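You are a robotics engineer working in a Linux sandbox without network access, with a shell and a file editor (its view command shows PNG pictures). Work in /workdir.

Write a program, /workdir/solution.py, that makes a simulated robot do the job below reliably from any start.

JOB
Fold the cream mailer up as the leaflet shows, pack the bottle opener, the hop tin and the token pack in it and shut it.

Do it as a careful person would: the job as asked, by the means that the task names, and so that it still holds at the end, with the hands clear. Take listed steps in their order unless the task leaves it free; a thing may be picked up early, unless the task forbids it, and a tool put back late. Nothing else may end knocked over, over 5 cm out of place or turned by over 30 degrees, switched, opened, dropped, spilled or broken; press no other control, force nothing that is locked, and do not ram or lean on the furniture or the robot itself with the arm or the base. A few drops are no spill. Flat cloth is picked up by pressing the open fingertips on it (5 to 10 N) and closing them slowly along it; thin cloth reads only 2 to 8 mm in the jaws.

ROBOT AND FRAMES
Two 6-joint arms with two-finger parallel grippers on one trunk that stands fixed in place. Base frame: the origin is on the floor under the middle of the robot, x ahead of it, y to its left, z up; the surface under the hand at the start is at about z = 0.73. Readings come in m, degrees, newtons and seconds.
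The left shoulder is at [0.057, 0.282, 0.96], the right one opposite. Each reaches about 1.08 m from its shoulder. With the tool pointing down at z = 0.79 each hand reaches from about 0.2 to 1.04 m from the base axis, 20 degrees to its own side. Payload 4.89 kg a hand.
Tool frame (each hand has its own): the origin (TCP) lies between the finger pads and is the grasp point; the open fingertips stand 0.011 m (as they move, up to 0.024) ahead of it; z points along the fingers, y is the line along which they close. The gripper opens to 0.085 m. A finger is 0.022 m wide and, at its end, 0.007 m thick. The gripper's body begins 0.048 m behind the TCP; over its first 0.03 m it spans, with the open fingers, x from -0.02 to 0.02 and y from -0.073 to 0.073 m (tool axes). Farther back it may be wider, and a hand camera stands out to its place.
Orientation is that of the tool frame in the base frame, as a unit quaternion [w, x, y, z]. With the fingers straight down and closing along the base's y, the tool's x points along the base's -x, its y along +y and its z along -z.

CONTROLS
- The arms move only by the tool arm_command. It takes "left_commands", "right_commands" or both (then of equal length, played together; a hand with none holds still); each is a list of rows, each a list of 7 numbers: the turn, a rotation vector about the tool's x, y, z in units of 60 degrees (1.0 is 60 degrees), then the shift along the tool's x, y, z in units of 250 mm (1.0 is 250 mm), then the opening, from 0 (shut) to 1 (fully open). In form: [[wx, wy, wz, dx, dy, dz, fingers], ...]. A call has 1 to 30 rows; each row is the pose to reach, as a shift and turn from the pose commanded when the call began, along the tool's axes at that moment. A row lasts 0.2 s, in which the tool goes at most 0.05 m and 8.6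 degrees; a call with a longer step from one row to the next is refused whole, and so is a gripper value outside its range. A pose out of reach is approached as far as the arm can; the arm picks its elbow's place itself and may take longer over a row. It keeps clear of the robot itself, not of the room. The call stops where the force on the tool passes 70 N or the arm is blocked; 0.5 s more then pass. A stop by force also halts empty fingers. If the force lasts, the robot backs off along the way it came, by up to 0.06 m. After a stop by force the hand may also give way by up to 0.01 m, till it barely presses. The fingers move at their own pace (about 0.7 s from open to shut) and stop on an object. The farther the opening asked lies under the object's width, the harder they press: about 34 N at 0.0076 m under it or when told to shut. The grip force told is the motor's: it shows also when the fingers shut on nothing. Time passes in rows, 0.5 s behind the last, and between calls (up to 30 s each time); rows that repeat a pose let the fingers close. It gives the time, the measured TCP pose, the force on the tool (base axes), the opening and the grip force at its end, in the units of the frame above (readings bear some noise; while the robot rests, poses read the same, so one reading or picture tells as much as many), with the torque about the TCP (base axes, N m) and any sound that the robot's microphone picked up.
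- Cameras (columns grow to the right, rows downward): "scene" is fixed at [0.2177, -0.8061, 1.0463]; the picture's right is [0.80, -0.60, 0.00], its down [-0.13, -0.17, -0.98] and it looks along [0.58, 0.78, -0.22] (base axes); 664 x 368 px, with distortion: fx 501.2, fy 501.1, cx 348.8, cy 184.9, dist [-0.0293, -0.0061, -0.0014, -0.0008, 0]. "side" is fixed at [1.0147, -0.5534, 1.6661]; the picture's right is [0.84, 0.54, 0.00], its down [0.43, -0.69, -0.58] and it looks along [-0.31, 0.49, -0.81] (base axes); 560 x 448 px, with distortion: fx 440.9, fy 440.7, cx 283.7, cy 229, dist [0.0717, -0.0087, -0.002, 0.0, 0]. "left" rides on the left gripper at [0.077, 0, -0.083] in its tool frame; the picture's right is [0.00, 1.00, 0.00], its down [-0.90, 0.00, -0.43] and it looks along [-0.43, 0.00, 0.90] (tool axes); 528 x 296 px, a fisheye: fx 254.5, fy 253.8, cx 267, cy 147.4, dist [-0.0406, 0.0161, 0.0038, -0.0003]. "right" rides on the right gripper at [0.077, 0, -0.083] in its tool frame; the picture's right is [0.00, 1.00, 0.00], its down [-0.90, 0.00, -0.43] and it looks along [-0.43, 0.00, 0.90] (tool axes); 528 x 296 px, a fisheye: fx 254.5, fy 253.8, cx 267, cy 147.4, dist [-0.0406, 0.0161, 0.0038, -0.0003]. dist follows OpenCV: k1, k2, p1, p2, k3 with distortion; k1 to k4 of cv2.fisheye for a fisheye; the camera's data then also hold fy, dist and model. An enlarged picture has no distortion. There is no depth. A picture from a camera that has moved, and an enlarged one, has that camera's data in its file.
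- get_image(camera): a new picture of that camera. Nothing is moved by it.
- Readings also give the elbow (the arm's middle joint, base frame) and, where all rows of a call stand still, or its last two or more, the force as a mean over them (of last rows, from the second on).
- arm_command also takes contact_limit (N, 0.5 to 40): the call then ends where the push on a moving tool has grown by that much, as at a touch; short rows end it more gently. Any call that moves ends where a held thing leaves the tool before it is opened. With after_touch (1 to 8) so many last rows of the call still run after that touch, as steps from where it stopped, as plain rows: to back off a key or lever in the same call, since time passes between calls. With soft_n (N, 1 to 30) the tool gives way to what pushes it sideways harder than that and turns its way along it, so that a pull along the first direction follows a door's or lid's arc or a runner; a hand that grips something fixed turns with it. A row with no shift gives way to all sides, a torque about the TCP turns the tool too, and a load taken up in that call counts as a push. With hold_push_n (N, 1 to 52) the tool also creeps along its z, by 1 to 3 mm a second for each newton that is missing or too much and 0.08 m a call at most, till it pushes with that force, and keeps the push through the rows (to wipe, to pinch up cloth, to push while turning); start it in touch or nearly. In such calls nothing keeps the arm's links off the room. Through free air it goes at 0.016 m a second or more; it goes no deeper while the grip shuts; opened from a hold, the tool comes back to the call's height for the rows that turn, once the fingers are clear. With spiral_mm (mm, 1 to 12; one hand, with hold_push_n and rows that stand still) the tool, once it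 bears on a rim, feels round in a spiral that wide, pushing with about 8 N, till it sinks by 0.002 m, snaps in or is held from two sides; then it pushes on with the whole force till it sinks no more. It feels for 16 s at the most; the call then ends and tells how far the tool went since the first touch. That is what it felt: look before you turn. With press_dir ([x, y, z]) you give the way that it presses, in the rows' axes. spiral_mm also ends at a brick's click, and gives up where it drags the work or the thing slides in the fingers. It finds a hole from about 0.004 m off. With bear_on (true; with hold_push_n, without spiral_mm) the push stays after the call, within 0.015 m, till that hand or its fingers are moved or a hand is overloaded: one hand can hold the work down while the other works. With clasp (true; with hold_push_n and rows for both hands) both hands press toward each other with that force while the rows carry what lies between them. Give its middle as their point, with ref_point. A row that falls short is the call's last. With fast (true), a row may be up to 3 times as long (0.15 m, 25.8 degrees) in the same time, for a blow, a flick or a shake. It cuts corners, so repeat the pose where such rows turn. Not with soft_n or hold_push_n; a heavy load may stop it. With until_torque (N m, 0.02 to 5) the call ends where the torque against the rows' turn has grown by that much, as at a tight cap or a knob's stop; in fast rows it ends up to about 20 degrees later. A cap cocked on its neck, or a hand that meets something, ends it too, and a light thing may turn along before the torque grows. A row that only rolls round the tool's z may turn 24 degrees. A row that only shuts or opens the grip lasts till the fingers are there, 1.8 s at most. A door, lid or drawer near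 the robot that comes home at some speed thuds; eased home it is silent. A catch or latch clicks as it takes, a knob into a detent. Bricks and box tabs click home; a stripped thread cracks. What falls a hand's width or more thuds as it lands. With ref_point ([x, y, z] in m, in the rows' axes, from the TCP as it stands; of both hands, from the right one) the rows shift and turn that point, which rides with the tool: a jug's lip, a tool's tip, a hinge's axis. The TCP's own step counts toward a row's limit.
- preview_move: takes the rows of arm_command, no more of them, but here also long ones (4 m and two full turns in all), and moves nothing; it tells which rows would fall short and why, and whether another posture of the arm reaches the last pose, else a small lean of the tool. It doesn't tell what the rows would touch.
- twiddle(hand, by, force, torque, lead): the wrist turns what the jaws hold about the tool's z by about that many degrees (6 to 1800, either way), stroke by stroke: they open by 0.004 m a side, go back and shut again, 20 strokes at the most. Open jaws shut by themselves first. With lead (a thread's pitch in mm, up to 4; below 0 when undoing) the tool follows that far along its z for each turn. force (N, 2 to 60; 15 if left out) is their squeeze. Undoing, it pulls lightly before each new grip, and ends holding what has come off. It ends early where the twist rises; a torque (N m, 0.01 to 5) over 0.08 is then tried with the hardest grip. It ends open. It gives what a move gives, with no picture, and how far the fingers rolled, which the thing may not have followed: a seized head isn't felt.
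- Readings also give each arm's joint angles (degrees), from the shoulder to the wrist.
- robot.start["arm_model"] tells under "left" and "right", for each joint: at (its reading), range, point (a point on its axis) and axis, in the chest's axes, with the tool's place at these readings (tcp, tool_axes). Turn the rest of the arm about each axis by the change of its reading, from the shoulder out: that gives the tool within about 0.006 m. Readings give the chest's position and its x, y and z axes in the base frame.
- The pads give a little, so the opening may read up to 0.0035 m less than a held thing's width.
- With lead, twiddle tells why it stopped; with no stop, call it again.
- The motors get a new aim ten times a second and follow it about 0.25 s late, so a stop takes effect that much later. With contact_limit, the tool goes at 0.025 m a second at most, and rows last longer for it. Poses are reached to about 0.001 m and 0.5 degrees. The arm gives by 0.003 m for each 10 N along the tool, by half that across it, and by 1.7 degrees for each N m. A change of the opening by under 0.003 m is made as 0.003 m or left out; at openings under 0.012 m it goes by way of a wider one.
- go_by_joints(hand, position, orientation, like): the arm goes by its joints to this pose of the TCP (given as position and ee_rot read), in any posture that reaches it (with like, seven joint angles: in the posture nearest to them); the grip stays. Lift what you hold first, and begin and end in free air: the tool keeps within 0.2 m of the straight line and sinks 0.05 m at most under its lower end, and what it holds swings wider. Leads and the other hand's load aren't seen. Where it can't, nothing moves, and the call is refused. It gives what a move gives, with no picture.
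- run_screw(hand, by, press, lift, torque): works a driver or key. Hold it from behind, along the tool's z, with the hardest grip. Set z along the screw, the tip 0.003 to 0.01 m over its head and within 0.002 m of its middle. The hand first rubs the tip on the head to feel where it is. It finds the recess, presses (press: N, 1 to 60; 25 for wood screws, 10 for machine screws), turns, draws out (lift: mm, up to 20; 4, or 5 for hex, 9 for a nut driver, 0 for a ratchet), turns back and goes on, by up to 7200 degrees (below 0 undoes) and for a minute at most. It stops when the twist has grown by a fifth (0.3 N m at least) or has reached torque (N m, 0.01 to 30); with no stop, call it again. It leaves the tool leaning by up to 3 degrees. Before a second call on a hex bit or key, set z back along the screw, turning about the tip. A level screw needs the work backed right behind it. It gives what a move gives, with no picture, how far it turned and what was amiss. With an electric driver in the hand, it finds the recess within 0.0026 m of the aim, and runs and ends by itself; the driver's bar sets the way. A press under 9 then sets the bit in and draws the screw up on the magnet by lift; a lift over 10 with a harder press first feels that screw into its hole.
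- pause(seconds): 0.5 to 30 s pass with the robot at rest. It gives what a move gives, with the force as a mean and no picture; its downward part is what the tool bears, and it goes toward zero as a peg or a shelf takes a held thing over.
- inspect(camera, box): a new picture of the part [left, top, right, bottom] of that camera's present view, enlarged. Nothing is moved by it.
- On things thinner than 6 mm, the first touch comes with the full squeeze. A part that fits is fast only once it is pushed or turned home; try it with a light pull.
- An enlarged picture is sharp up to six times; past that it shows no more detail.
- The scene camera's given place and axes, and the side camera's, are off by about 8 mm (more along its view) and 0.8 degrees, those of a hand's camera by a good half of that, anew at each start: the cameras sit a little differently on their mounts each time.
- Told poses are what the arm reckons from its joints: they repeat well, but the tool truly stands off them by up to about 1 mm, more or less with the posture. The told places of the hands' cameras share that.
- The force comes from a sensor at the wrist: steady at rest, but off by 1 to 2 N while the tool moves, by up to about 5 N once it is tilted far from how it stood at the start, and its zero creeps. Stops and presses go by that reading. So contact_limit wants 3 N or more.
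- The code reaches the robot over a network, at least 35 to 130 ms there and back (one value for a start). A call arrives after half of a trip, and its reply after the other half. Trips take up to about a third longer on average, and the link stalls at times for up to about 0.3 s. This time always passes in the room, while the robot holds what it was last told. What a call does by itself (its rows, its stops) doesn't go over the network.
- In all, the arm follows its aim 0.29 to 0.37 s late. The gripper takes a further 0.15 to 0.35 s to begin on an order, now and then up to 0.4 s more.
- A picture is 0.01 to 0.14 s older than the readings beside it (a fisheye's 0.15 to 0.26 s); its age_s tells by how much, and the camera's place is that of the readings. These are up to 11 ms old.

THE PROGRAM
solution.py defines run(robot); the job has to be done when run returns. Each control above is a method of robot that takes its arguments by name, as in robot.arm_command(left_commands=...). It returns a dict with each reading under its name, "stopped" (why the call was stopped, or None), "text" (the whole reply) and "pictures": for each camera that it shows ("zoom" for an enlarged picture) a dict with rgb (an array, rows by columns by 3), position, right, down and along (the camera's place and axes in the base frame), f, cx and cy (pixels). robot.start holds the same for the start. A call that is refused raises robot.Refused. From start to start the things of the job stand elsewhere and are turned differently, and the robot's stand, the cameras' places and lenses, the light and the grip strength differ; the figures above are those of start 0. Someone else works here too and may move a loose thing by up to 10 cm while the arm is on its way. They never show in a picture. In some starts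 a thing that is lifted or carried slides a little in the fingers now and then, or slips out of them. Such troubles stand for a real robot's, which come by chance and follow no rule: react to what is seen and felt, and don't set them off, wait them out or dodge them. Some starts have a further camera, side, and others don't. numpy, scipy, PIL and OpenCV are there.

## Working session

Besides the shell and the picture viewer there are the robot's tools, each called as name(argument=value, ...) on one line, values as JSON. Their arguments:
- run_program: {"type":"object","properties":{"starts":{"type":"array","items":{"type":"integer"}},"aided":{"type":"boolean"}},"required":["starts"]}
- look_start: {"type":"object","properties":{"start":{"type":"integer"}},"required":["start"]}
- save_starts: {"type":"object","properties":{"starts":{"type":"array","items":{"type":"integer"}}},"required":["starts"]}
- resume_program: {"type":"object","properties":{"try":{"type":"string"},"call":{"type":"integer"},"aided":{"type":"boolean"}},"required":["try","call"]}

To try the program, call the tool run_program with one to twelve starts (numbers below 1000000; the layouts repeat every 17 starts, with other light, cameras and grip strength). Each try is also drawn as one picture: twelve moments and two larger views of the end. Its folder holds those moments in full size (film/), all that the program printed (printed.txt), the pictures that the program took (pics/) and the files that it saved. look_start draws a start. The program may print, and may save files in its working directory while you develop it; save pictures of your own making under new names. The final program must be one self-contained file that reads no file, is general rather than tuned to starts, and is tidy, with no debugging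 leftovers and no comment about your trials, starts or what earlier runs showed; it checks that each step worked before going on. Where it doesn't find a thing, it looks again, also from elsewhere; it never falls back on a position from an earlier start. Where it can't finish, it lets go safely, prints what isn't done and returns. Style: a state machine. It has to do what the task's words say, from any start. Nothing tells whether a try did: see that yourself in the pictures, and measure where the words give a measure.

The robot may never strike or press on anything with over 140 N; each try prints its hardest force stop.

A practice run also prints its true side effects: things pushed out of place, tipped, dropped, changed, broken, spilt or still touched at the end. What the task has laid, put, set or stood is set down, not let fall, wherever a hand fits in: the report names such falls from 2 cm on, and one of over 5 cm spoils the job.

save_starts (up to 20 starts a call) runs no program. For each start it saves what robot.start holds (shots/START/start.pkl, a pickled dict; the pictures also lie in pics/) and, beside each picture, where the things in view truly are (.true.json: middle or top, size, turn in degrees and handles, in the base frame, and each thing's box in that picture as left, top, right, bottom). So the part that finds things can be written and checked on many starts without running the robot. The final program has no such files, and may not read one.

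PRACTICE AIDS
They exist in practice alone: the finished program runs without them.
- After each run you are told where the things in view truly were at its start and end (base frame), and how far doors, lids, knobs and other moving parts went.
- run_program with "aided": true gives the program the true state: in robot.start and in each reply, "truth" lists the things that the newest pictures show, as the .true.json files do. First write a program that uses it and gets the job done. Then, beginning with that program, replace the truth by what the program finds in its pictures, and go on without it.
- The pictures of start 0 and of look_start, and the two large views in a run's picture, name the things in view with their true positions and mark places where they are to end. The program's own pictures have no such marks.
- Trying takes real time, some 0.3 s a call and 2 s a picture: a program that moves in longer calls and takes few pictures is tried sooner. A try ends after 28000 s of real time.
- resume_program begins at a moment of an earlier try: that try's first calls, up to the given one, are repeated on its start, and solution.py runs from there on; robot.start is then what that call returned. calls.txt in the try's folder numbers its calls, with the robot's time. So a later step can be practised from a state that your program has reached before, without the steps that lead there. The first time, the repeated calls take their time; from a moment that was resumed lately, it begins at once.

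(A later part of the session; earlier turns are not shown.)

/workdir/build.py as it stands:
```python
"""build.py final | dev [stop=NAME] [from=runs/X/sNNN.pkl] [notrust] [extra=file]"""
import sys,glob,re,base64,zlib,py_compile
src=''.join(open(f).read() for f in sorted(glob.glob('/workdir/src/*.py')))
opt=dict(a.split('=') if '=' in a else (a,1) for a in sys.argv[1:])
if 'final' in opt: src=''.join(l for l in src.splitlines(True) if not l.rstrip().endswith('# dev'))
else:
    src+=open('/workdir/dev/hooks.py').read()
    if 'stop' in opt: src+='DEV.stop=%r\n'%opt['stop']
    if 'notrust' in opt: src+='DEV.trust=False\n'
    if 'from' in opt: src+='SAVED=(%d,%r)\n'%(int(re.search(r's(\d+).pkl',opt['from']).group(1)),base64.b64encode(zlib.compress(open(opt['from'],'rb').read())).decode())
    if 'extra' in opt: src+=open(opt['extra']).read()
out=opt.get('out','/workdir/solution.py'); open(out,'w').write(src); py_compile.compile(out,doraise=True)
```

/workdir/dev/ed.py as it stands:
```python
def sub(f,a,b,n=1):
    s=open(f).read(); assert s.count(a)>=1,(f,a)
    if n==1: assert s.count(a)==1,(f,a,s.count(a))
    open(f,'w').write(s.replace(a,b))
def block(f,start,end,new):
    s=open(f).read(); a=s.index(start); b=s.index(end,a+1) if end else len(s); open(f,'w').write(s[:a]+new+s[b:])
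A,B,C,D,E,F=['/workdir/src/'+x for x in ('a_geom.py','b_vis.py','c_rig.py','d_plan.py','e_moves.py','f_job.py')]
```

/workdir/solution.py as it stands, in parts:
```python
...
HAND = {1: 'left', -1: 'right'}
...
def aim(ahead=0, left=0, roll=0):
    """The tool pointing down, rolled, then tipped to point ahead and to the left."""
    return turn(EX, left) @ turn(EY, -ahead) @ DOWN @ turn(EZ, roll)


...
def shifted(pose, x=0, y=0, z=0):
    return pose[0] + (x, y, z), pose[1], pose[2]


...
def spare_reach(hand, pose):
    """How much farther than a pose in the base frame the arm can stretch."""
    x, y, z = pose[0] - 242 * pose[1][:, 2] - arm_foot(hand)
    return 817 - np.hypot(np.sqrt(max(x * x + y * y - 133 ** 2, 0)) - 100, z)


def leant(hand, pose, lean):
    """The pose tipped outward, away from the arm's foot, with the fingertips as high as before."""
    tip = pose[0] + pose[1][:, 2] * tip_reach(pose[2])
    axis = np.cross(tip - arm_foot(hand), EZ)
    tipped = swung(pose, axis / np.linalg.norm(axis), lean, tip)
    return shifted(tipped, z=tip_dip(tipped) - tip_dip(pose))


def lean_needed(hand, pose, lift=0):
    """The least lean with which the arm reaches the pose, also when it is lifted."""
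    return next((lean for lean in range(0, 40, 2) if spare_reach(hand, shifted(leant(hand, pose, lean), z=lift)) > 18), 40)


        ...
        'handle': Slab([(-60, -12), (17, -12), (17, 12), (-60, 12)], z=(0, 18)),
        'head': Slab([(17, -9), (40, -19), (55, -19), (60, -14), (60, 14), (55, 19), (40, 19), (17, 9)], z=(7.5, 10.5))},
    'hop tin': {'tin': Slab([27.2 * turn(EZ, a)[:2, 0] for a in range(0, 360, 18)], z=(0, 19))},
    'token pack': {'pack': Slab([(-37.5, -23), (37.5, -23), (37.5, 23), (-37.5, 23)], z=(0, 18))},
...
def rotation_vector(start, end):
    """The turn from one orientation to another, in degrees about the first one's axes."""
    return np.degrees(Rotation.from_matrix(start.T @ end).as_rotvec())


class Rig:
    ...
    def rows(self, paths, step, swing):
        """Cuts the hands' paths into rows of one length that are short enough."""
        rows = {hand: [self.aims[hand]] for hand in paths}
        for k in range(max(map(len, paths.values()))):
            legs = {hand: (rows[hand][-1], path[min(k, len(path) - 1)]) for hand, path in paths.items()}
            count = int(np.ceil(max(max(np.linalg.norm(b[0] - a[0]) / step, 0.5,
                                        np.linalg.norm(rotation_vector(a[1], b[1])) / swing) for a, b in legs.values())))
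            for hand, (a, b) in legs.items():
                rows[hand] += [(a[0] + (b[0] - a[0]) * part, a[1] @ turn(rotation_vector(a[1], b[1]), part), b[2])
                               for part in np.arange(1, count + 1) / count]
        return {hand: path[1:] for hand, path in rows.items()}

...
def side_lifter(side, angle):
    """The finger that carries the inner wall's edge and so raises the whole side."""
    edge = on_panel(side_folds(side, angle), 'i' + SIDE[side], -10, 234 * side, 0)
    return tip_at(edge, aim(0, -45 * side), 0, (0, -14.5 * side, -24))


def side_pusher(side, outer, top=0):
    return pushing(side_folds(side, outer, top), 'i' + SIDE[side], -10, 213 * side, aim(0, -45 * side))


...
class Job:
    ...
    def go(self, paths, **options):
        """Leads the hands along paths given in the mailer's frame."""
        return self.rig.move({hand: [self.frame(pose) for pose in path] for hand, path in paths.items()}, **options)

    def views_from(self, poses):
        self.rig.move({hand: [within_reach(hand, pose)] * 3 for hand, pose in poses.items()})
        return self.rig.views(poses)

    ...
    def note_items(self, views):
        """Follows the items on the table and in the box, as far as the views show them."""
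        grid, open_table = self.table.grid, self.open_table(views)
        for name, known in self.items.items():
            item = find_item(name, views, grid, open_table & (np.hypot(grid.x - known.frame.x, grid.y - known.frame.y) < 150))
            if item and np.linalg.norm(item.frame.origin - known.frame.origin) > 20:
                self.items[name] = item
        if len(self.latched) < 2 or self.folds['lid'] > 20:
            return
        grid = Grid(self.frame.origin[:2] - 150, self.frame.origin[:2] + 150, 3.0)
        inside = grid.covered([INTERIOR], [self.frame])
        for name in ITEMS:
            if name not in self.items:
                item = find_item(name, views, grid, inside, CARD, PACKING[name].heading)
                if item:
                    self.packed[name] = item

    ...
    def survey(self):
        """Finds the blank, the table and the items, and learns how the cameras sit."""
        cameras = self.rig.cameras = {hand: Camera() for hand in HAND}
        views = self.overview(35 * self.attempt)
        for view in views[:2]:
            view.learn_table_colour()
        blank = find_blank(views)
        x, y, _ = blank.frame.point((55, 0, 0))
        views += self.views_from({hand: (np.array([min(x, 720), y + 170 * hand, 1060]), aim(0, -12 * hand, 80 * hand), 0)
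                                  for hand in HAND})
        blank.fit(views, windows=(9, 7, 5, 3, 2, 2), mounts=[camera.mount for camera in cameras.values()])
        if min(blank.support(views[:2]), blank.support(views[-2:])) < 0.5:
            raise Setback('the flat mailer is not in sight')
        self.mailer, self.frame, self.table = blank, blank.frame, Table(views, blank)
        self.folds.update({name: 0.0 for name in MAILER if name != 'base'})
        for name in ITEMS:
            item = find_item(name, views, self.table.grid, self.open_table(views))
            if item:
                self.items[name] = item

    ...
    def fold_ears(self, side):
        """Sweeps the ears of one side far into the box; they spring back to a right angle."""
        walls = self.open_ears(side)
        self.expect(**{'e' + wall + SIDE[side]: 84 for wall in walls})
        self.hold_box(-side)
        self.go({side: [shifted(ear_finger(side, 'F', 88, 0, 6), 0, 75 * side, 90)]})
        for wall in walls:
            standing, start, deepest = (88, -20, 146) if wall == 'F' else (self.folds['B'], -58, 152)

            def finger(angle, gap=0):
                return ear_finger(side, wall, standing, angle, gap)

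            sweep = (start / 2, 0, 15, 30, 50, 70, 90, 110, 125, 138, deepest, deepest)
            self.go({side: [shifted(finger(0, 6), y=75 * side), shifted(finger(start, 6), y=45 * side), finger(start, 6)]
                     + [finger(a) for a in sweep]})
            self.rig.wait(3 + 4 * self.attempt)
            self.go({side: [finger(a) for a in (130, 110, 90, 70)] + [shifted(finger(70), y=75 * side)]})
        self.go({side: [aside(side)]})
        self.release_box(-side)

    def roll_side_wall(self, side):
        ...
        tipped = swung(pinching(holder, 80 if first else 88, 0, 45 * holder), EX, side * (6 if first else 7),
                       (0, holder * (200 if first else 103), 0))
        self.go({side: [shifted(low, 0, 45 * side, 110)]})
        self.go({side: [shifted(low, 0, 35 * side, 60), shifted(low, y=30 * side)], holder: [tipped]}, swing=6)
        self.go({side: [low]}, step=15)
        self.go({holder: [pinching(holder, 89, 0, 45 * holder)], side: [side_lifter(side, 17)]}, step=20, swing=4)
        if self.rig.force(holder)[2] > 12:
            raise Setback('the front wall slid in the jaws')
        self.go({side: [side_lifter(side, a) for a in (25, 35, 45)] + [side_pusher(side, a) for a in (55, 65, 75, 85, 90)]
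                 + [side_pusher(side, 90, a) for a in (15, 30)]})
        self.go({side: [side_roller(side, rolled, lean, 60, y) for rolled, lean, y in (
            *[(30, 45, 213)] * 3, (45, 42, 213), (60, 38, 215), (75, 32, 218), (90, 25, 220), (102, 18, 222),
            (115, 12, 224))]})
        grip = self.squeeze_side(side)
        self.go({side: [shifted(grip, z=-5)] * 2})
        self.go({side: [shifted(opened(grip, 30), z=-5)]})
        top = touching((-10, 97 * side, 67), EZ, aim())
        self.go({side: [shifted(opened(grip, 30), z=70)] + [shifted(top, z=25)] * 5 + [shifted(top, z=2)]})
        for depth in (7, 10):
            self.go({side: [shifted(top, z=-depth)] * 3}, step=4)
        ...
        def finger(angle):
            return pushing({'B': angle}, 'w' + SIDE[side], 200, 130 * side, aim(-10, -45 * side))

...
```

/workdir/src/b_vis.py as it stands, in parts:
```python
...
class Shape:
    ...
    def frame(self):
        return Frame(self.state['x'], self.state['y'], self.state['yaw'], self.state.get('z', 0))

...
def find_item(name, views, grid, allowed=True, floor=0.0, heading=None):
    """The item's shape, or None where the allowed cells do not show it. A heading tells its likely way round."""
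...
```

```bash
cd /workdir && cat > /tmp/tidy.py <<'EOF'
exec(open('/workdir/dev/ed.py').read())
sub(A,"""    return next((lean for lean in range(0, 40, 2) if spare_reach(hand, shifted(leant(hand, pose, lean), z=lift)) > 18), 40)
""","""    for lean in range(0, 40, 2):
        if spare_reach(hand, shifted(leant(hand, pose, lean), z=lift)) > 18:
            return lean
    return 40
""")
sub(A,"""(40, 19), (17, 9)], z=(7.5, 10.5))},""","""(40, 19), (17, 9)],
                     z=(7.5, 10.5))},""")
sub(C,"""            count = int(np.ceil(max(max(np.linalg.norm(b[0] - a[0]) / step, 0.5,
                                        np.linalg.norm(rotation_vector(a[1], b[1])) / swing) for a, b in legs.values())))
""","""            shifts = [np.linalg.norm(b[0] - a[0]) / step for a, b in legs.values()]
            turns = [np.linalg.norm(rotation_vector(a[1], b[1])) / swing for a, b in legs.values()]
            count = int(np.ceil(max(1, *shifts, *turns)))
""")
sub(F,"""            item = find_item(name, views, grid, open_table & (np.hypot(grid.x - known.frame.x, grid.y - known.frame.y) < 150))
""","""            near = np.hypot(grid.x - known.frame.x, grid.y - known.frame.y) < 150
            item = find_item(name, views, grid, open_table & near)
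""")
sub(F,"""        views += self.views_from({hand: (np.array([min(x, 720), y + 170 * hand, 1060]), aim(0, -12 * hand, 80 * hand), 0)
                                  for hand in HAND})
""","""        views += self.views_from({
            hand: (np.array([min(x, 720), y + 170 * hand, 1060]), aim(0, -12 * hand, 80 * hand), 0) for hand in HAND})
""")
sub(F,"""            self.go({side: [shifted(finger(0, 6), y=75 * side), shifted(finger(start, 6), y=45 * side), finger(start, 6)]
                     + [finger(a) for a in sweep]})
""","""            approach = [shifted(finger(0, 6), y=75 * side), shifted(finger(start, 6), y=45 * side), finger(start, 6)]
            self.go({side: approach + [finger(a) for a in sweep]})
""")
sub(F,"""        self.go({side: [side_lifter(side, a) for a in (25, 35, 45)] + [side_pusher(side, a) for a in (55, 65, 75, 85, 90)]
                 + [side_pusher(side, 90, a) for a in (15, 30)]})
""","""        self.go({side: [side_lifter(side, a) for a in (25, 35, 45)]
                 + [side_pusher(side, a) for a in (55, 65, 75, 85, 90)]
                 + [side_pusher(side, 90, a) for a in (15, 30)]})
""")
EOF
python3 /tmp/tidy.py && python3 build.py final && awk 'length>120 {print FILENAME": "FNR": "length}' solution.py; python3 -m pyflakes solution.py 2>&1 | head; python3 -c "import ast;ast.parse(open('solution.py').read())"; grep -n "log(\|# dev\|truth" solution.py; cat src/b_vis.py
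```

```text
python3.13: No module named pyflakes
243:        self.colour = np.log(cv2.GaussianBlur(picture['rgb'].astype(np.float32), (0, 0), 0.6) + 10)
# ---------------------------------------------------------------------------------------------
# Pictures
# ---------------------------------------------------------------------------------------------

OWN_FINGERS = np.array([(-25, 14), (25, 14), (42, 36), (50, 80), (92, 72), (215, 160),
                        (-215, 160), (-92, 72), (-50, 80), (-42, 36)])


def sample(image, pixels):
    flat = pixels.reshape(-1, 2).astype(np.float32)
    padded = np.resize(flat, (len(flat) // 512 + 1, 512, 2))
    values = cv2.remap(image, padded, None, cv2.INTER_LINEAR, borderMode=cv2.BORDER_CONSTANT)
    return values.reshape(-1, *image.shape[2:])[:len(flat)].reshape(*pixels.shape[:-1], *image.shape[2:])


class Camera:
    """What is learnt about a hand's camera: how it sits off its told place, and how it shows the table."""

    def __init__(self):
        self.mount = np.zeros(6)
        self.table = None


class View:
    """A picture of a hand's camera, taken with the fingers shut."""

    def __init__(self, picture, camera):
        self.lens, self.camera, self.mount = picture, camera, camera.mount
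        self.told_origin = np.array(picture['position']) * 1000
        self.told_axes = np.array([picture['right'], picture['down'], picture['along']])
        self.colour = np.log(cv2.GaussianBlur(picture['rgb'].astype(np.float32), (0, 0), 0.6) + 10)
        height, width = self.colour.shape[:2]
        centre = np.array([picture['cx'], picture['cy']])
        self.clear = np.zeros((height, width), np.float32)
        cv2.circle(self.clear, tuple(map(int, centre)), int(picture['f']), 1, -1)
        cv2.fillPoly(self.clear, [(OWN_FINGERS * picture['f'] / 254.5 + centre).astype(np.int32)], 0)
        self.clear[:2] = self.clear[-2:] = 0
        gx, gy = (cv2.Sobel(self.colour, cv2.CV_32F, *order) / 8 for order in ((1, 0), (0, 1)))
        tensor = np.dstack([(gx * gx).mean(2), (gx * gy).mean(2), (gy * gy).mean(2)]) * self.clear[..., None]
        self.tensors = {blur: cv2.GaussianBlur(tensor, (0, 0), blur) if blur else tensor for blur in (0, 1.5, 3)}

    @property
    def origin(self):
        return self.told_origin + self.mount[:3] @ self.told_axes

    def project(self, points):
        seen = (points - self.origin) @ (turn(self.mount[3:], 1) @ self.told_axes).T
        off_axis = np.hypot(seen[..., 0], seen[..., 1]) + 1e-9
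        angle = np.arctan2(off_axis, seen[..., 2])
        radius = angle * np.polyval([*self.lens['dist'][3::-1], 1], np.minimum(angle, 1.3) ** 2)
        scale = (radius / off_axis)[..., None] * (self.lens['f'], self.lens['fy'])
        return seen[..., :2] * scale + (self.lens['cx'], self.lens['cy'])

    def project_edges(self, points, along):
        """The pixels of edge points, and the unit normals of the edges there."""
        pixels = self.project(points)
        step = self.project(points + along) - pixels
        return pixels, step[..., ::-1] * (1, -1) / (np.linalg.norm(step, axis=-1, keepdims=True) + 1e-9)

    def contrast(self, pixels, normals, blur=0):
        """How much more the colour changes across the normals than along the edge."""
        xx, xy, yy = np.moveaxis(sample(self.tensors[blur], pixels), -1, 0)
        across = xx * normals[..., 0] ** 2 + 2 * xy * normals[..., 0] * normals[..., 1] + yy * normals[..., 1] ** 2
        return np.sqrt(np.maximum(across - 1.5 * (xx + yy - across), 0))

    def colours(self, points):
        """The log colours at the points, and whether they are in clear view."""
        pixels = self.project(points)
        return sample(self.colour, pixels), sample(self.clear, pixels) > 0.99

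    def learn_table_colour(self):
        """Takes the warmer half of what lies in the middle of the reach for the table."""
        x, y = np.meshgrid(np.arange(560, 900, 10.0), np.arange(-450, 560, 10.0))
        colours, clear = self.colours(np.dstack([x, y, np.full_like(x, TABLE)]))
        colours = colours[clear]
        warmth = colours[:, 0] - colours[:, 2]
        self.camera.table = np.median(colours[warmth > np.percentile(warmth, 45)], 0)


class Shape:
    """A model of slabs with its place (x, y, yaw, z) and fold angles, to be matched with views."""

    def __init__(self, model, state):
        self.model, self.state = model, dict(state)

    @property
    def frame(self):
        return Frame(self.state['x'], self.state['y'], self.state['yaw'], self.state.get('z', 0))

    def rims(self):
        """Points along all slab edges with their directions and outward normals, in the shape's frame."""
        parts = []
        for name, slab in self.model.items():
            rot, shift = placement(self.state, name, self.model)
            middle = slab.rim * (1, 1, 0) + (0, 0, np.mean(slab.z))
            parts.append(np.hstack([slab.rim @ rot.T + shift, slab.along @ rot.T, slab.outward @ rot.T,
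                                    (middle + 2.5 * slab.outward) @ rot.T + shift]))
        return np.split(np.vstack(parts), 4, axis=1)

    def hidden(self, points, view):
        """Which of the points, given in the shape's frame, the shape hides from the view."""
        eye = self.frame.local(view.origin)
        hidden = np.zeros(len(points), bool)
        for name, slab in self.model.items():
            rot, shift = placement(self.state, name, self.model)
            start, end = (points - shift) @ rot, (eye - shift) @ rot
            for level in slab.z:
                part = (level - start[:, 2]) / (end[2] - start[:, 2] + 1e-9)
                hidden |= (part > 1e-4) & (part < 1) & slab.covers(start + part[:, None] * (end - start))
        return hidden

    def showing(self, views, names=None):
        """For each view, the indices of the rim points that should show as edges in it."""
        points, _, outward, beside = self.rims()
        free = np.concatenate([np.full(len(slab.rim), names is None or name in names)
                               for name, slab in self.model.items()])
        for name, slab in self.model.items():
            rot, shift = placement(self.state, name, self.model)
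            local = (beside - shift) @ rot
            free &= ~(slab.covers(local, 0.3) & (local[:, 2] > slab.z[0] - 0.3) & (local[:, 2] < slab.z[1] + 0.3))
        free = np.flatnonzero(free)
        chosen = []
        for view in views:
            clear = sample(view.clear, view.project(self.frame.point(points[free]))) > 0.99
            chosen.append(free[clear & ~self.hidden(points[free] + 0.2 * outward[free], view)])
        return chosen

    def edges(self, views, chosen):
        points, along, _, _ = self.rims()
        frame = self.frame
        return [view.project_edges(frame.point(points[k]), along[k] @ frame.rot.T) for view, k in zip(views, chosen)]

    def support(self, views, names=None, blur=0):
        """From 0 to 1, how well the pictures bear out the edges that should show."""
        values = np.concatenate([view.contrast(*edge, blur)
                                 for view, edge in zip(views, self.edges(views, self.showing(views, names)))])
        return float((values / (values + 0.04)).sum() / (len(values) + 8))

    def search(self, views, reach, swing, step, keep=1):
        """Tries a grid of shifts and turns; returns the best few states."""
        points, along, _, _ = self.rims()
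        chosen = [k[::max(1, len(k) // 90)] for k in self.showing(views)]
        line = np.arange(-reach, reach + 0.1, step)
        shifts = np.array([(dx, dy, 0) for dx in line for dy in line])
        yaw_step = np.degrees(step / np.linalg.norm(points[:, :2], axis=1).max()) * 1.2
        found = []
        for dyaw in np.linspace(-swing, swing, 2 * int(np.ceil(swing / yaw_step)) + 1):
            frame = Frame(self.state['x'], self.state['y'], self.state['yaw'] + dyaw, self.state.get('z', 0))
            score = np.zeros(len(shifts))
            for view, k in zip(views, chosen):
                if len(k):
                    normals = view.project_edges(frame.point(points[k]), along[k] @ frame.rot.T)[1]
                    pixels = view.project(frame.point(points[k]) + shifts[:, None])
                    values = view.contrast(pixels, normals, 3 if step > 5 else 1.5)
                    score += (values / (values + 0.04)).sum(1)
            best = score.argmax()
            found.append((score[best], dict(self.state, x=frame.x + shifts[best, 0], y=frame.y + shifts[best, 1],
                                            yaw=frame.yaw)))
        return [state for _, state in sorted(found, key=lambda pair: -pair[0])[:keep]]

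    def scan(self, views, fold, angles, names):
        """Sets a fold to the angle at which the named panels match best; near its old angle, if in doubt."""
        scores = [Shape(self.model, {**self.state, fold: a}).support(views, names, 1.5)
                  + 0.06 * (abs(a - self.state[fold]) < 12) for a in angles]
        self.state[fold] = float(angles[int(np.argmax(scores))])

    def fit(self, views, keys=('x', 'y', 'yaw'), windows=(6, 4, 3, 2), mounts=()):
        """Pulls the edges onto the pictures' by adjusting the keys of the state and any camera mounts."""
        slots = [(self.state, key) for key in keys] + [(mount, k) for mount in mounts for k in range(6)]
        spreads = np.array([20.0] * len(keys) + [3, 3, 3, 0.5, 0.5, 0.5] * len(mounts))
        for key in keys:
            self.state.setdefault(key, 0.0)
        prior = np.array([holder[key] for holder, key in slots[:len(keys)]] + [0.0] * 6 * len(mounts))
        for window in windows:
            chosen = self.showing(views)
            edges = self.edges(views, chosen)
            steps = np.arange(-window, window + 0.1, 0.25)
            misses, weights = [], []
            for view, (pixels, normals) in zip(views, edges):
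                profile = view.contrast(pixels[:, None] + steps[:, None] * normals[:, None], normals[:, None])
                profile = profile * np.exp(-0.5 * (steps / (1.2 * window)) ** 2)
                peak = profile.max(1, keepdims=True)
                near = np.abs(steps - steps[profile.argmax(1)][:, None]) < 1.3
                mass = np.maximum(profile - 0.6 * peak, 0) * near + 1e-9
                misses.append((mass * steps).sum(1) / mass.sum(1))
                weights.append(peak[:, 0] ** 2 / (peak[:, 0] ** 2 + 0.05 ** 2))
            misses, weights = np.concatenate(misses), np.concatenate(weights)
            slopes = []
            for holder, key in slots:
                holder[key] += 0.05
                slopes.append(np.concatenate([((moved[0] - pixels) * normals).sum(1) / 0.05 for moved, (pixels, normals)
                                              in zip(self.edges(views, chosen), edges)]))
                holder[key] -= 0.05
            slopes = np.array(slopes).T
            drift = np.array([holder[key] for holder, key in slots]) - prior
            change = np.zeros(len(slots))
            for _ in range(5):
                robust = 0.3 * weights / (1 + ((misses - slopes @ change) / (0.3 * window)) ** 2)
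                change = np.linalg.solve(slopes.T * robust @ slopes + np.diag(spreads ** -2),
                                         slopes.T * robust @ misses - drift / spreads ** 2)
            for (holder, key), delta in zip(slots, change):
                holder[key] += delta
        return self


class Grid:
    """Square cells over the table, rows along x and columns along y."""

    def __init__(self, low=(250, -800), high=(1150, 850), cell=5.0):
        self.low, self.cell = np.array(low, float), cell
        self.x, self.y = np.meshgrid(*(np.arange(a, b, cell) for a, b in zip(low, high)), indexing='ij')

    def tints(self, view, height):
        """Red, green and blue against the table's colour at that height, and which cells the view shows."""
        colours, clear = view.colours(np.dstack([self.x, self.y, np.full_like(self.x, TABLE + height)]))
        return np.moveaxis(colours - view.camera.table, -1, 0), clear

    def evidence(self, views, height, measure):
        """A measure of the tints, held between -1 and 1 and averaged over the views."""
        total, count = 0.0, 1e-3
        for view in views:
            tints, clear = self.tints(view, height)
            total, count = total + np.clip(measure(*tints), -1, 1) * clear, count + clear
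        return (total / count).astype(np.float32)

    def covered(self, slabs, frames):
        """The cells under the slabs in any of the frames."""
        mask = np.zeros(self.x.shape, np.uint8)
        for frame in frames:
            for slab in slabs:
                corners = (slab.corners @ frame.rot[:2, :2].T + frame.origin[:2] - self.low) / self.cell
                cv2.fillPoly(mask, [np.round(corners[:, ::-1] * 8).astype(np.int32)], 1, shift=3)
        return mask > 0

    def distance(self, mask):
        """From each cell to the nearest cell of the mask."""
        return cv2.distanceTransform((~mask).astype(np.uint8), cv2.DIST_L2, 5).clip(0, 1e3) * self.cell

    def match(self, evidence, model, yaws, allowed=True):
        """Where and how turned a model has most evidence inside its outline and least around it."""
        size = np.ceil(max(np.hypot(*slab.corners.T).max() for slab in model.values()) / self.cell + 6) * self.cell
        patch = Grid((-size, -size), (size + 1, size + 1), self.cell)
        best = (-np.inf, None)
        for yaw in yaws:
            inside = patch.covered(model.values(), [Frame(0, 0, yaw)])
            around = ~inside & (patch.distance(inside) <= 4 * self.cell)
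            scores = sum(weight * cv2.filter2D(evidence, -1, (mask / mask.sum()).astype(np.float32),
                                               borderType=cv2.BORDER_CONSTANT)
                         for mask, weight in ((inside, 0.5), (around, -0.5)))
            scores = np.where(allowed, scores, -1)
            k = np.unravel_index(scores.argmax(), scores.shape)
            if scores[k] > best[0]:
                best = (float(scores[k]), {'x': self.x[k], 'y': self.y[k], 'yaw': float(yaw)})
        return best


def like_table(red, green, blue):
    return 1 - np.sqrt(((blue - red) / 0.2) ** 2 + ((green - (red + blue) / 2) / 0.08) ** 2
                       + ((red + green + blue) / 2.1) ** 2)


def like_card(red, green, blue):
    return (blue - red) / 0.12 - 1.4


def like_pack(red, green, blue):
    glaring = np.minimum(((red + blue) / 2 - green - 0.06) / 0.05, (red + 0.2) / 0.1)
    return np.maximum((red - green - 0.35) / 0.25, glaring)


def like_tin(red, green, blue):
    return (green - (red + blue) / 2 - 0.25) / 0.15


def like_opener(red, green, blue):
    return np.min([(-green - 0.18) / 0.15, (blue - green) / 0.045 - 1, (0.17 - np.abs(red - green + 0.02)) / 0.05], 0)


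LOOKS_LIKE = {'bottle opener': like_opener, 'token pack': like_pack, 'hop tin': like_tin}
SYMMETRY = {'bottle opener': 360, 'token pack': 180, 'hop tin': 18}


def find_blank(views):
    grid = Grid(cell=6.0)
    _, state = grid.match(grid.evidence(views, CARD, like_card), MAILER, range(0, 360, 4))
    blank = Shape(MAILER, state)
    blank.state = blank.search(views, 9, 3, 3)[0]
    return blank.fit(views)


def carried_by(fold):
    """The panel of a fold and all that hang on it."""
    return [fold] + [name for child, slab in MAILER.items() if slab.parent == fold for name in carried_by(child)]


def track(mailer, views, loose):
    """The mailer as the views show it, from what was last known; the loose folds are sought anew."""
    for reach, swing, step, keep in ((15, 4, 3, 1), (120, 40, 8, 3)):
        states = mailer.search(views, reach, swing, step, keep)
        if keep > 1 and mailer.state['F'] < 25:
            states.append({**mailer.state, **find_blank(views).state})
        found = []
        for state in states:
            shape = Shape(MAILER, state).fit(views, windows=(step + 2, 4))
            for fold in loose:
                angles = range(-30 * fold.startswith('e'), 93 if fold == 'lid' else 121, 3)
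                shape.scan(views, fold, angles, carried_by(fold))
                if fold == 'B':
                    shape.fit(views, ['x', 'y', 'yaw', 'B'], (4, 3))
            found.append(shape.fit(views, ['x', 'y', 'yaw', *(fold for fold in loose if fold != 'lid')], (4, 3, 2)))
        best = max(found, key=lambda shape: shape.support(views))
        if best.support(views) > 0.4:
            return best
    raise Setback('the mailer is not where it was')


def find_item(name, views, grid, allowed=True, floor=0.0, heading=None):
    """The item's shape, or None where the allowed cells do not show it. A heading tells its likely way round."""
    model = ITEMS[name]
    body = {key: slab for key, slab in model.items() if key != 'head'}
    evidence = grid.evidence(views, floor + 16, LOOKS_LIKE[name])
    keys = ('x', 'y') if name == 'hop tin' else ('x', 'y', 'yaw')

    def merit(shape):
        likely = heading is not None and abs(wrap(shape.frame.yaw - heading)) < 90
        return shape.support(views, list(body)) + shape.support(views, ['head']) + 0.4 * likely

    for _ in range(3):
        score, state = grid.match(evidence, body, range(0, SYMMETRY[name], 10), allowed)
        if score < 0.28:
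            return None
        guesses = [Shape(model, dict(state, z=floor))]
        if 'head' in model:
            x, y, _ = guesses[0].frame.point((-43, 0, 0))
            guesses.append(Shape(model, dict(x=x, y=y, z=floor, yaw=state['yaw'] + 180)))
        shape = max((Shape(model, start).fit(views, keys, (4, 3, 2)) for guess in guesses
                     for start in guess.search(views, 9, 10 * ('yaw' in keys), 2, 7)), key=merit)
        shape.score = score, [round(shape.support(views, list(body)), 2)]  # dev
        if shape.support(views, list(body)) > 0.42:
            return shape
        allowed = allowed & (np.hypot(grid.x - state['x'], grid.y - state['y']) > 70)
    return None


class Table:
    """The table as the views show it: its near edge, its top, and what stands on it beside the job's things."""

    def __init__(self, views, blank):
        self.grid = grid = Grid()
        card = grid.distance(grid.covered(MAILER.values(), [blank.frame])) < 15
        xs, ys = grid.x[:, 0], grid.y[0]
        layers = [(view, like_table(*tints), clear) for view in views for tints, clear in [grid.tints(view, 0)]]
        rises = np.zeros(len(xs))
        for view, likeness, clear in layers:
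            seen = clear & ~card & (np.abs(grid.y - blank.frame.y) < 450) & (grid.x < view.origin[0] + 10)
            values = np.clip(likeness, -0.5, 0.7)
            for k in (1, 2, 3, 4, 5):
                rises[5:-5] += ((np.roll(values, -k, 0) - np.roll(values, k, 0))
                                * np.roll(seen, -k, 0) * np.roll(seen, k, 0)).sum(1)[5:-5]
        self.edge = float(xs[np.where(xs < blank.frame.x, rises, 0).argmax()])
        rows = (grid.x > self.edge + 20) & (grid.x < self.edge + 350)
        bare = np.where(card, 1, grid.evidence(views, 0, like_table))[rows[:, 0]]
        gaps = ys[np.percentile(bare, 60, axis=0) < 0.47]
        self.profile = np.percentile(bare, 60, axis=0)  # dev
        self.right = max(gaps[gaps < blank.frame.y - 200], default=ys[0])
        self.left = min(gaps[gaps > blank.frame.y + 200], default=ys[-1])
        self.top = (grid.x > self.edge) & (grid.x < self.edge + 600) & (grid.y > self.right) & (grid.y < self.left)
        strange = np.all([(likeness < -0.4) | ~clear for _, likeness, clear in layers], 0)
        strange &= ~card & (grid.distance(~self.top) > 20)
        _, labels, stats, _ = cv2.connectedComponentsWithStats(strange.astype(np.uint8))
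        large = strange & (stats[labels, cv2.CC_STAT_AREA] * grid.cell ** 2 > 7000)
        self.obstacles = grid.distance(grid.distance(large) > 50) > 50
```

```bash
cd /workdir && cat src/d_plan.py src/e_moves.py; cat build.py
```

```text
# ---------------------------------------------------------------------------------------------
# Room on the table
# ---------------------------------------------------------------------------------------------

OVERHANG = 38
ITEM_MARGIN = 12
SIDE_ROOM = [Slab([(-50, -400), (65, -400), (65, 400), (-50, 400)])]
LID_ROOM = [Slab([(170, -280), (330, -280), (330, 0), (170, 0)])]


def work_place(table, frame):
    """Where the box is folded up: square to the robot, wholly on the table and clear of the trunk."""
    return Frame(max(frame.x, table.edge + 115, 555), frame.y, 0)


def route(start, goal, pivot=None):
    """Closely spaced frames from start to goal; with a pivot, the blank turns there about its middle."""
    yaw = wrap(start.yaw)
    stops = [(start.x, start.y, yaw)]
    if pivot is not None:
        stops += [(*(pivot - 55 * turn(EZ, a)[:2, 0]), a) for a in np.linspace(yaw, 0, int(abs(yaw) / 6) + 2)]
    stops = np.array(stops + [(goal.x, goal.y, 0)])
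    frames = [Frame(*stops[0])]
    for a, b in zip(stops, stops[1:]):
        count = int(np.abs((b - a) / (25, 25, 6.1)).max()) + 1
        frames += [Frame(*place) for place in np.linspace(a, b, count + 1)[1:]]
    return frames


def room_to_fold(table, frames):
    """The cells that the card and the hands sweep from the flat blank's route on."""
    grid, goal = table.grid, frames[-1]
    return (grid.covered(MAILER.values(), frames) | grid.covered(LID_ROOM, [goal])
            | grid.covered(SIDE_ROOM, [work_place(table, goal)]))


def plan_route(table, start, items, goal=None):
    """The way of the flat blank to a goal at the table's near edge that keeps clear of what stands about."""
    grid = table.grid
    near_obstacles = grid.distance(table.obstacles) < 25
    near_items = [grid.distance(grid.covered(item.model.values(), [item.frame])) < ITEM_MARGIN for item in items]
    x = max(table.edge + 124.5 - OVERHANG, 444)
    rightmost = max(table.right + 360, 375 - x)
    plans = []
    for y in [goal.y] if goal else np.arange(rightmost, max(table.left - 360, rightmost + 1), 15):
        pivots = [np.array([table.edge + inset, y]) for inset in (200, 225)]
        for pivot in [None] * int(abs(wrap(start.yaw)) < 25) + pivots:
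            frames = route(start, Frame(x, y, 0), pivot)
            swept = room_to_fold(table, frames[1:])
            cost = (10 * (swept & near_obstacles).sum() + 25 * sum((swept & cells).any() for cells in near_items)
                    + abs(y) * 0.3 + 1.5 * len(frames) + 60 * (pivot is not None))
            plans.append((cost, frames))
    return min(plans, key=lambda plan: plan[0])[1]


def notch_finger(notch, roll, gap, z):
    """The shut fingers in a notch (signs of its X and Y) between an outer wall and an ear of the flat blank."""
    rot = aim(roll=roll)
    return tip_at((*np.multiply(notch, np.abs(rot[:2, :2]) @ (11, 7.5) + gap + (63.5, 157)), z), rot)


def plan_stroke(table, frames):
    """The notches in which two fingers can take the blank farthest along the frames.

    Opposite notches turn it; once it lies nearly square, the two far ones draw it toward the robot.
    Returns the frames covered, each hand's notch and the fingers' roll.
    """
    pairs = [({1: (x, y), -1: (-x, -y)}, 0) for x in (-1, 1) for y in (1, -1)]
    if max(abs(frame.yaw) for frame in frames) < 15 and frames[0].x > frames[-1].x - 10:
        pairs.append(({hand: (1, hand) for hand in HAND}, 5))
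    strokes = []
    for notches, bonus in pairs:
        count, stretch = 0, 0
        for frame in frames:
            poses = {hand: frame(notch_finger(notches[hand], 0, 0, 0)) for hand in HAND}
            spare = min(spare_reach(hand, pose) for hand, pose in poses.items())
            left, right = poses[1][0], poses[-1][0]
            if left[1] - right[1] < 120 or min(left[0], right[0]) < table.edge + 5 or spare < -115:
                break
            count, stretch = count + 1, max(stretch, -spare)
        middle = (frames[0].yaw + frames[max(count - 1, 0)].yaw) / 2
        strokes.append((count + bonus - stretch / 10, frames[:count], notches, 90 * round(middle / 90)))
    return max(strokes, key=lambda stroke: (len(stroke[1]) > 1, stroke[0]))[1:]


def parking_place(table, needed, item, others, hand, middle):
    """The nearest free spot for an item on its hand's side of the table."""
    grid = table.grid
    radius = max(np.hypot(*slab.corners.T).max() for slab in item.model.values())
    taken = needed | ~table.top
    for other in others:
        taken |= grid.distance(grid.covered(other.model.values(), [other.frame])) < 15
    room = np.minimum(grid.distance(taken), grid.distance(table.obstacles) - 45) - radius
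    cost = np.hypot(grid.x - item.frame.x, grid.y - item.frame.y) + 50 * np.maximum(35 - room, 0)
    reach = np.hypot(grid.x - arm_foot(hand)[0], grid.y - arm_foot(hand)[1])
    cost[((grid.y - middle) * hand < 0) | (reach > 830) | (room < 5)] = np.inf
    k = np.unravel_index(cost.argmin(), cost.shape)
    if np.isinf(cost[k]):
        raise Setback('no free spot on the table')
    return np.array([grid.x[k], grid.y[k]])


# ---------------------------------------------------------------------------------------------
# Poses and paths, in the mailer's frame
# ---------------------------------------------------------------------------------------------

def looking(hand, height=235):
    return tip_at((-60, 165 * hand, height), aim(12, -8 * hand))


def aside(hand):
    return tip_at((-50, 280 * hand, 170), aim())


def pinching(hand, angle, opening, y):
    """The jaws on the front wall, which stands at the angle."""
    rot = turn(EY, angle - 90) @ aim(roll=90 * hand)
    return opened(tip_at(on_panel({'F': angle}, 'F', -91.6, y), rot, CARD), opening)


def front_wall_finger(angle):
    """Up to 70 degrees the finger's narrow side carries the wall's edge; from there on its tip pushes."""
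    if angle <= 70:
        return tip_at(on_panel({'F': angle}, 'F', -124.5, -30, 0), aim(20, 10), 0, (-11, 0, -20))
    return pushing({'F': angle}, 'F', -108, -30, aim(np.interp(angle, (80, 120), (20, 22)),
                                                     np.interp(angle, (80, 120), (10, 20))))


UNDER_LID = turn(EZ, 18) @ aim(0, 58, 90)


def lid_lifter(angle):
    """The finger that carries the tuck flap's edge and so raises the lid and the back wall."""
    return tip_at(on_panel({'B': angle - 5, 'lid': 7}, 'flap', 264, -88, 0), UNDER_LID, 0, (11, -7.5, -22))


def ear_finger(side, wall, standing, angle, gap=0):
    name = 'e' + wall + SIDE[side]
    if wall == 'F':
        x, y, rot = -97, 140, aim(18 - angle / 6, -50 * side)
    else:
        x, y = 97, np.interp(angle, (30, 70), (146, 140))
        rot = aim(np.interp(angle, (-35, 0, 40, 146), (-10, 3, 20, 12)), -55 * side)
    return pushing({wall: standing, name: angle}, name, x, y * side, rot, gap)


def side_folds(side, outer, top=0, inner=0):
    return {letter + SIDE[side]: angle for letter, angle in zip('oti', (outer, top, inner))}


def side_lifter(side, angle):
    """The finger that carries the inner wall's edge and so raises the whole side."""
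    edge = on_panel(side_folds(side, angle), 'i' + SIDE[side], -10, 234 * side, 0)
    return tip_at(edge, aim(0, -45 * side), 0, (0, -14.5 * side, -24))


def side_pusher(side, outer, top=0):
    return pushing(side_folds(side, outer, top), 'i' + SIDE[side], -10, 213 * side, aim(0, -45 * side))


def side_roller(side, rolled, lean, opening=None, y=224):
    """The inner finger on the inner wall, rolled in that far; the outer finger backs the outer wall."""
    top = min(95, rolled * 0.8)
    point = on_panel(side_folds(side, 90, top, rolled - top), 'i' + SIDE[side], -10, y * side, 0)
    if opening is None:
        opening = (105.5 - abs(point[1])) / np.cos(np.radians(lean)) + max(0, -37 * np.tan(np.radians(lean)))
    return tip_at(point, aim(0, -lean * side), opening, (0, -side * opening / 2, 0))


def flap_grip(standing, angle, opening):
    """The left hand's jaws on the tuck flap of the upright lid."""
    rot = turn(EY, 90 - standing - angle) @ aim(0, -55, -90)
    return opened(tip_at(on_panel({'B': standing, 'flap': angle}, 'flap', 272, 60), rot, CARD), opening)


def wing_grip(side, angle, out, standing, lid=0, opening=None, gap=0):
    """One finger on the wing, that far out from its crease; the other one behind the lid."""
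    name = 'w' + SIDE[side]
    folds = {'B': standing, 'lid': lid, name: angle}
    rot = turn(EY, 90 - standing - lid) @ aim(0, -70 * side, -90 * side)
    normal, back = outer_normal(folds, name), outer_normal(folds, 'lid')
    finger = on_panel(folds, name, 182, (92 + out) * side, 0)
    finger = finger + normal * (11 * abs(rot[:, 0] @ normal) + 3.75 * abs(rot[:, 1] @ normal) + gap)
    if opening is None:
        opening = (on_panel(folds, 'lid', 182, 0, 0) - finger) @ back - 3.75
    return tip_at(finger + back * (opening / 2 + 3.75), rot, opening)


def astride_lid(lid, flap, lean, out, opening=None):
    """The open jaws astride the crease between lid and flap, the front finger that far out on the flap."""
    folds = {'B': 90, 'lid': lid, 'flap': flap}
    rot = aim(lean, 0, -90)
    flap_normal, lid_normal = outer_normal(folds, 'flap'), outer_normal(folds, 'lid')
    closing = rot[:, 1] * np.sign(rot[0, 1])
    finger = on_panel(folds, 'flap', 244 + out, 50, 0) + flap_normal * max(0, 7.5 * closing @ flap_normal)
    if opening is None:
        opening = (on_panel(folds, 'lid', 200, 50, 0) - finger) @ lid_normal / (closing @ lid_normal)
    return tip_at(finger + closing * opening / 2, rot, opening)


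def on_lid(lid, lean):
    """The rear one of the open fingers on top of the lid."""
    rot = aim(lean, 0, -90)
    return tip_at(on_panel({'B': 90, 'lid': lid}, 'lid', 204, 50, 0), rot, 70, (0, 35 * np.sign(rot[0, 1]), 0))


class Packing:
    """How an item is gripped (place along it, width, rolls) and where and how turned it goes down in the box."""

    def __init__(self, along, width, rolls, spot, heading, lean=(0, 0)):
        self.along, self.width, self.rolls = along, width, rolls
        self.spot, self.heading, self.lean = np.array(spot, float), heading, lean

    def grip(self, roll):
        return tip_at((self.along, 0, 4), aim(roll=roll), self.width)


PACKING = {
    'bottle opener': Packing(-10, 24, (0, 180), (0, 10), -90, (4, 0)),
    'hop tin': Packing(0, 54, (0,), (-17, 34), 0, (0, 4)),
    'token pack': Packing(0, 75, (90, -90), (-20, -27), 90, (0, -6)),
}
"""build.py final | dev [stop=NAME] [from=runs/X/sNNN.pkl] [notrust] [extra=file]"""
import sys,glob,re,base64,zlib,py_compile
src=''.join(open(f).read() for f in sorted(glob.glob('/workdir/src/*.py')))
opt=dict(a.split('=') if '=' in a else (a,1) for a in sys.argv[1:])
if 'final' in opt: src=''.join(l for l in src.splitlines(True) if not l.rstrip().endswith('# dev'))
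else:
    src+=open('/workdir/dev/hooks.py').read()
    if 'stop' in opt: src+='DEV.stop=%r\n'%opt['stop']
    if 'notrust' in opt: src+='DEV.trust=False\n'
    if 'from' in opt: src+='SAVED=(%d,%r)\n'%(int(re.search(r's(\d+).pkl',opt['from']).group(1)),base64.b64encode(zlib.compress(open(opt['from'],'rb').read())).decode())
    if 'extra' in opt: src+=open(opt['extra']).read()
out=opt.get('out','/workdir/solution.py'); open(out,'w').write(src); py_compile.compile(out,doraise=True)
```

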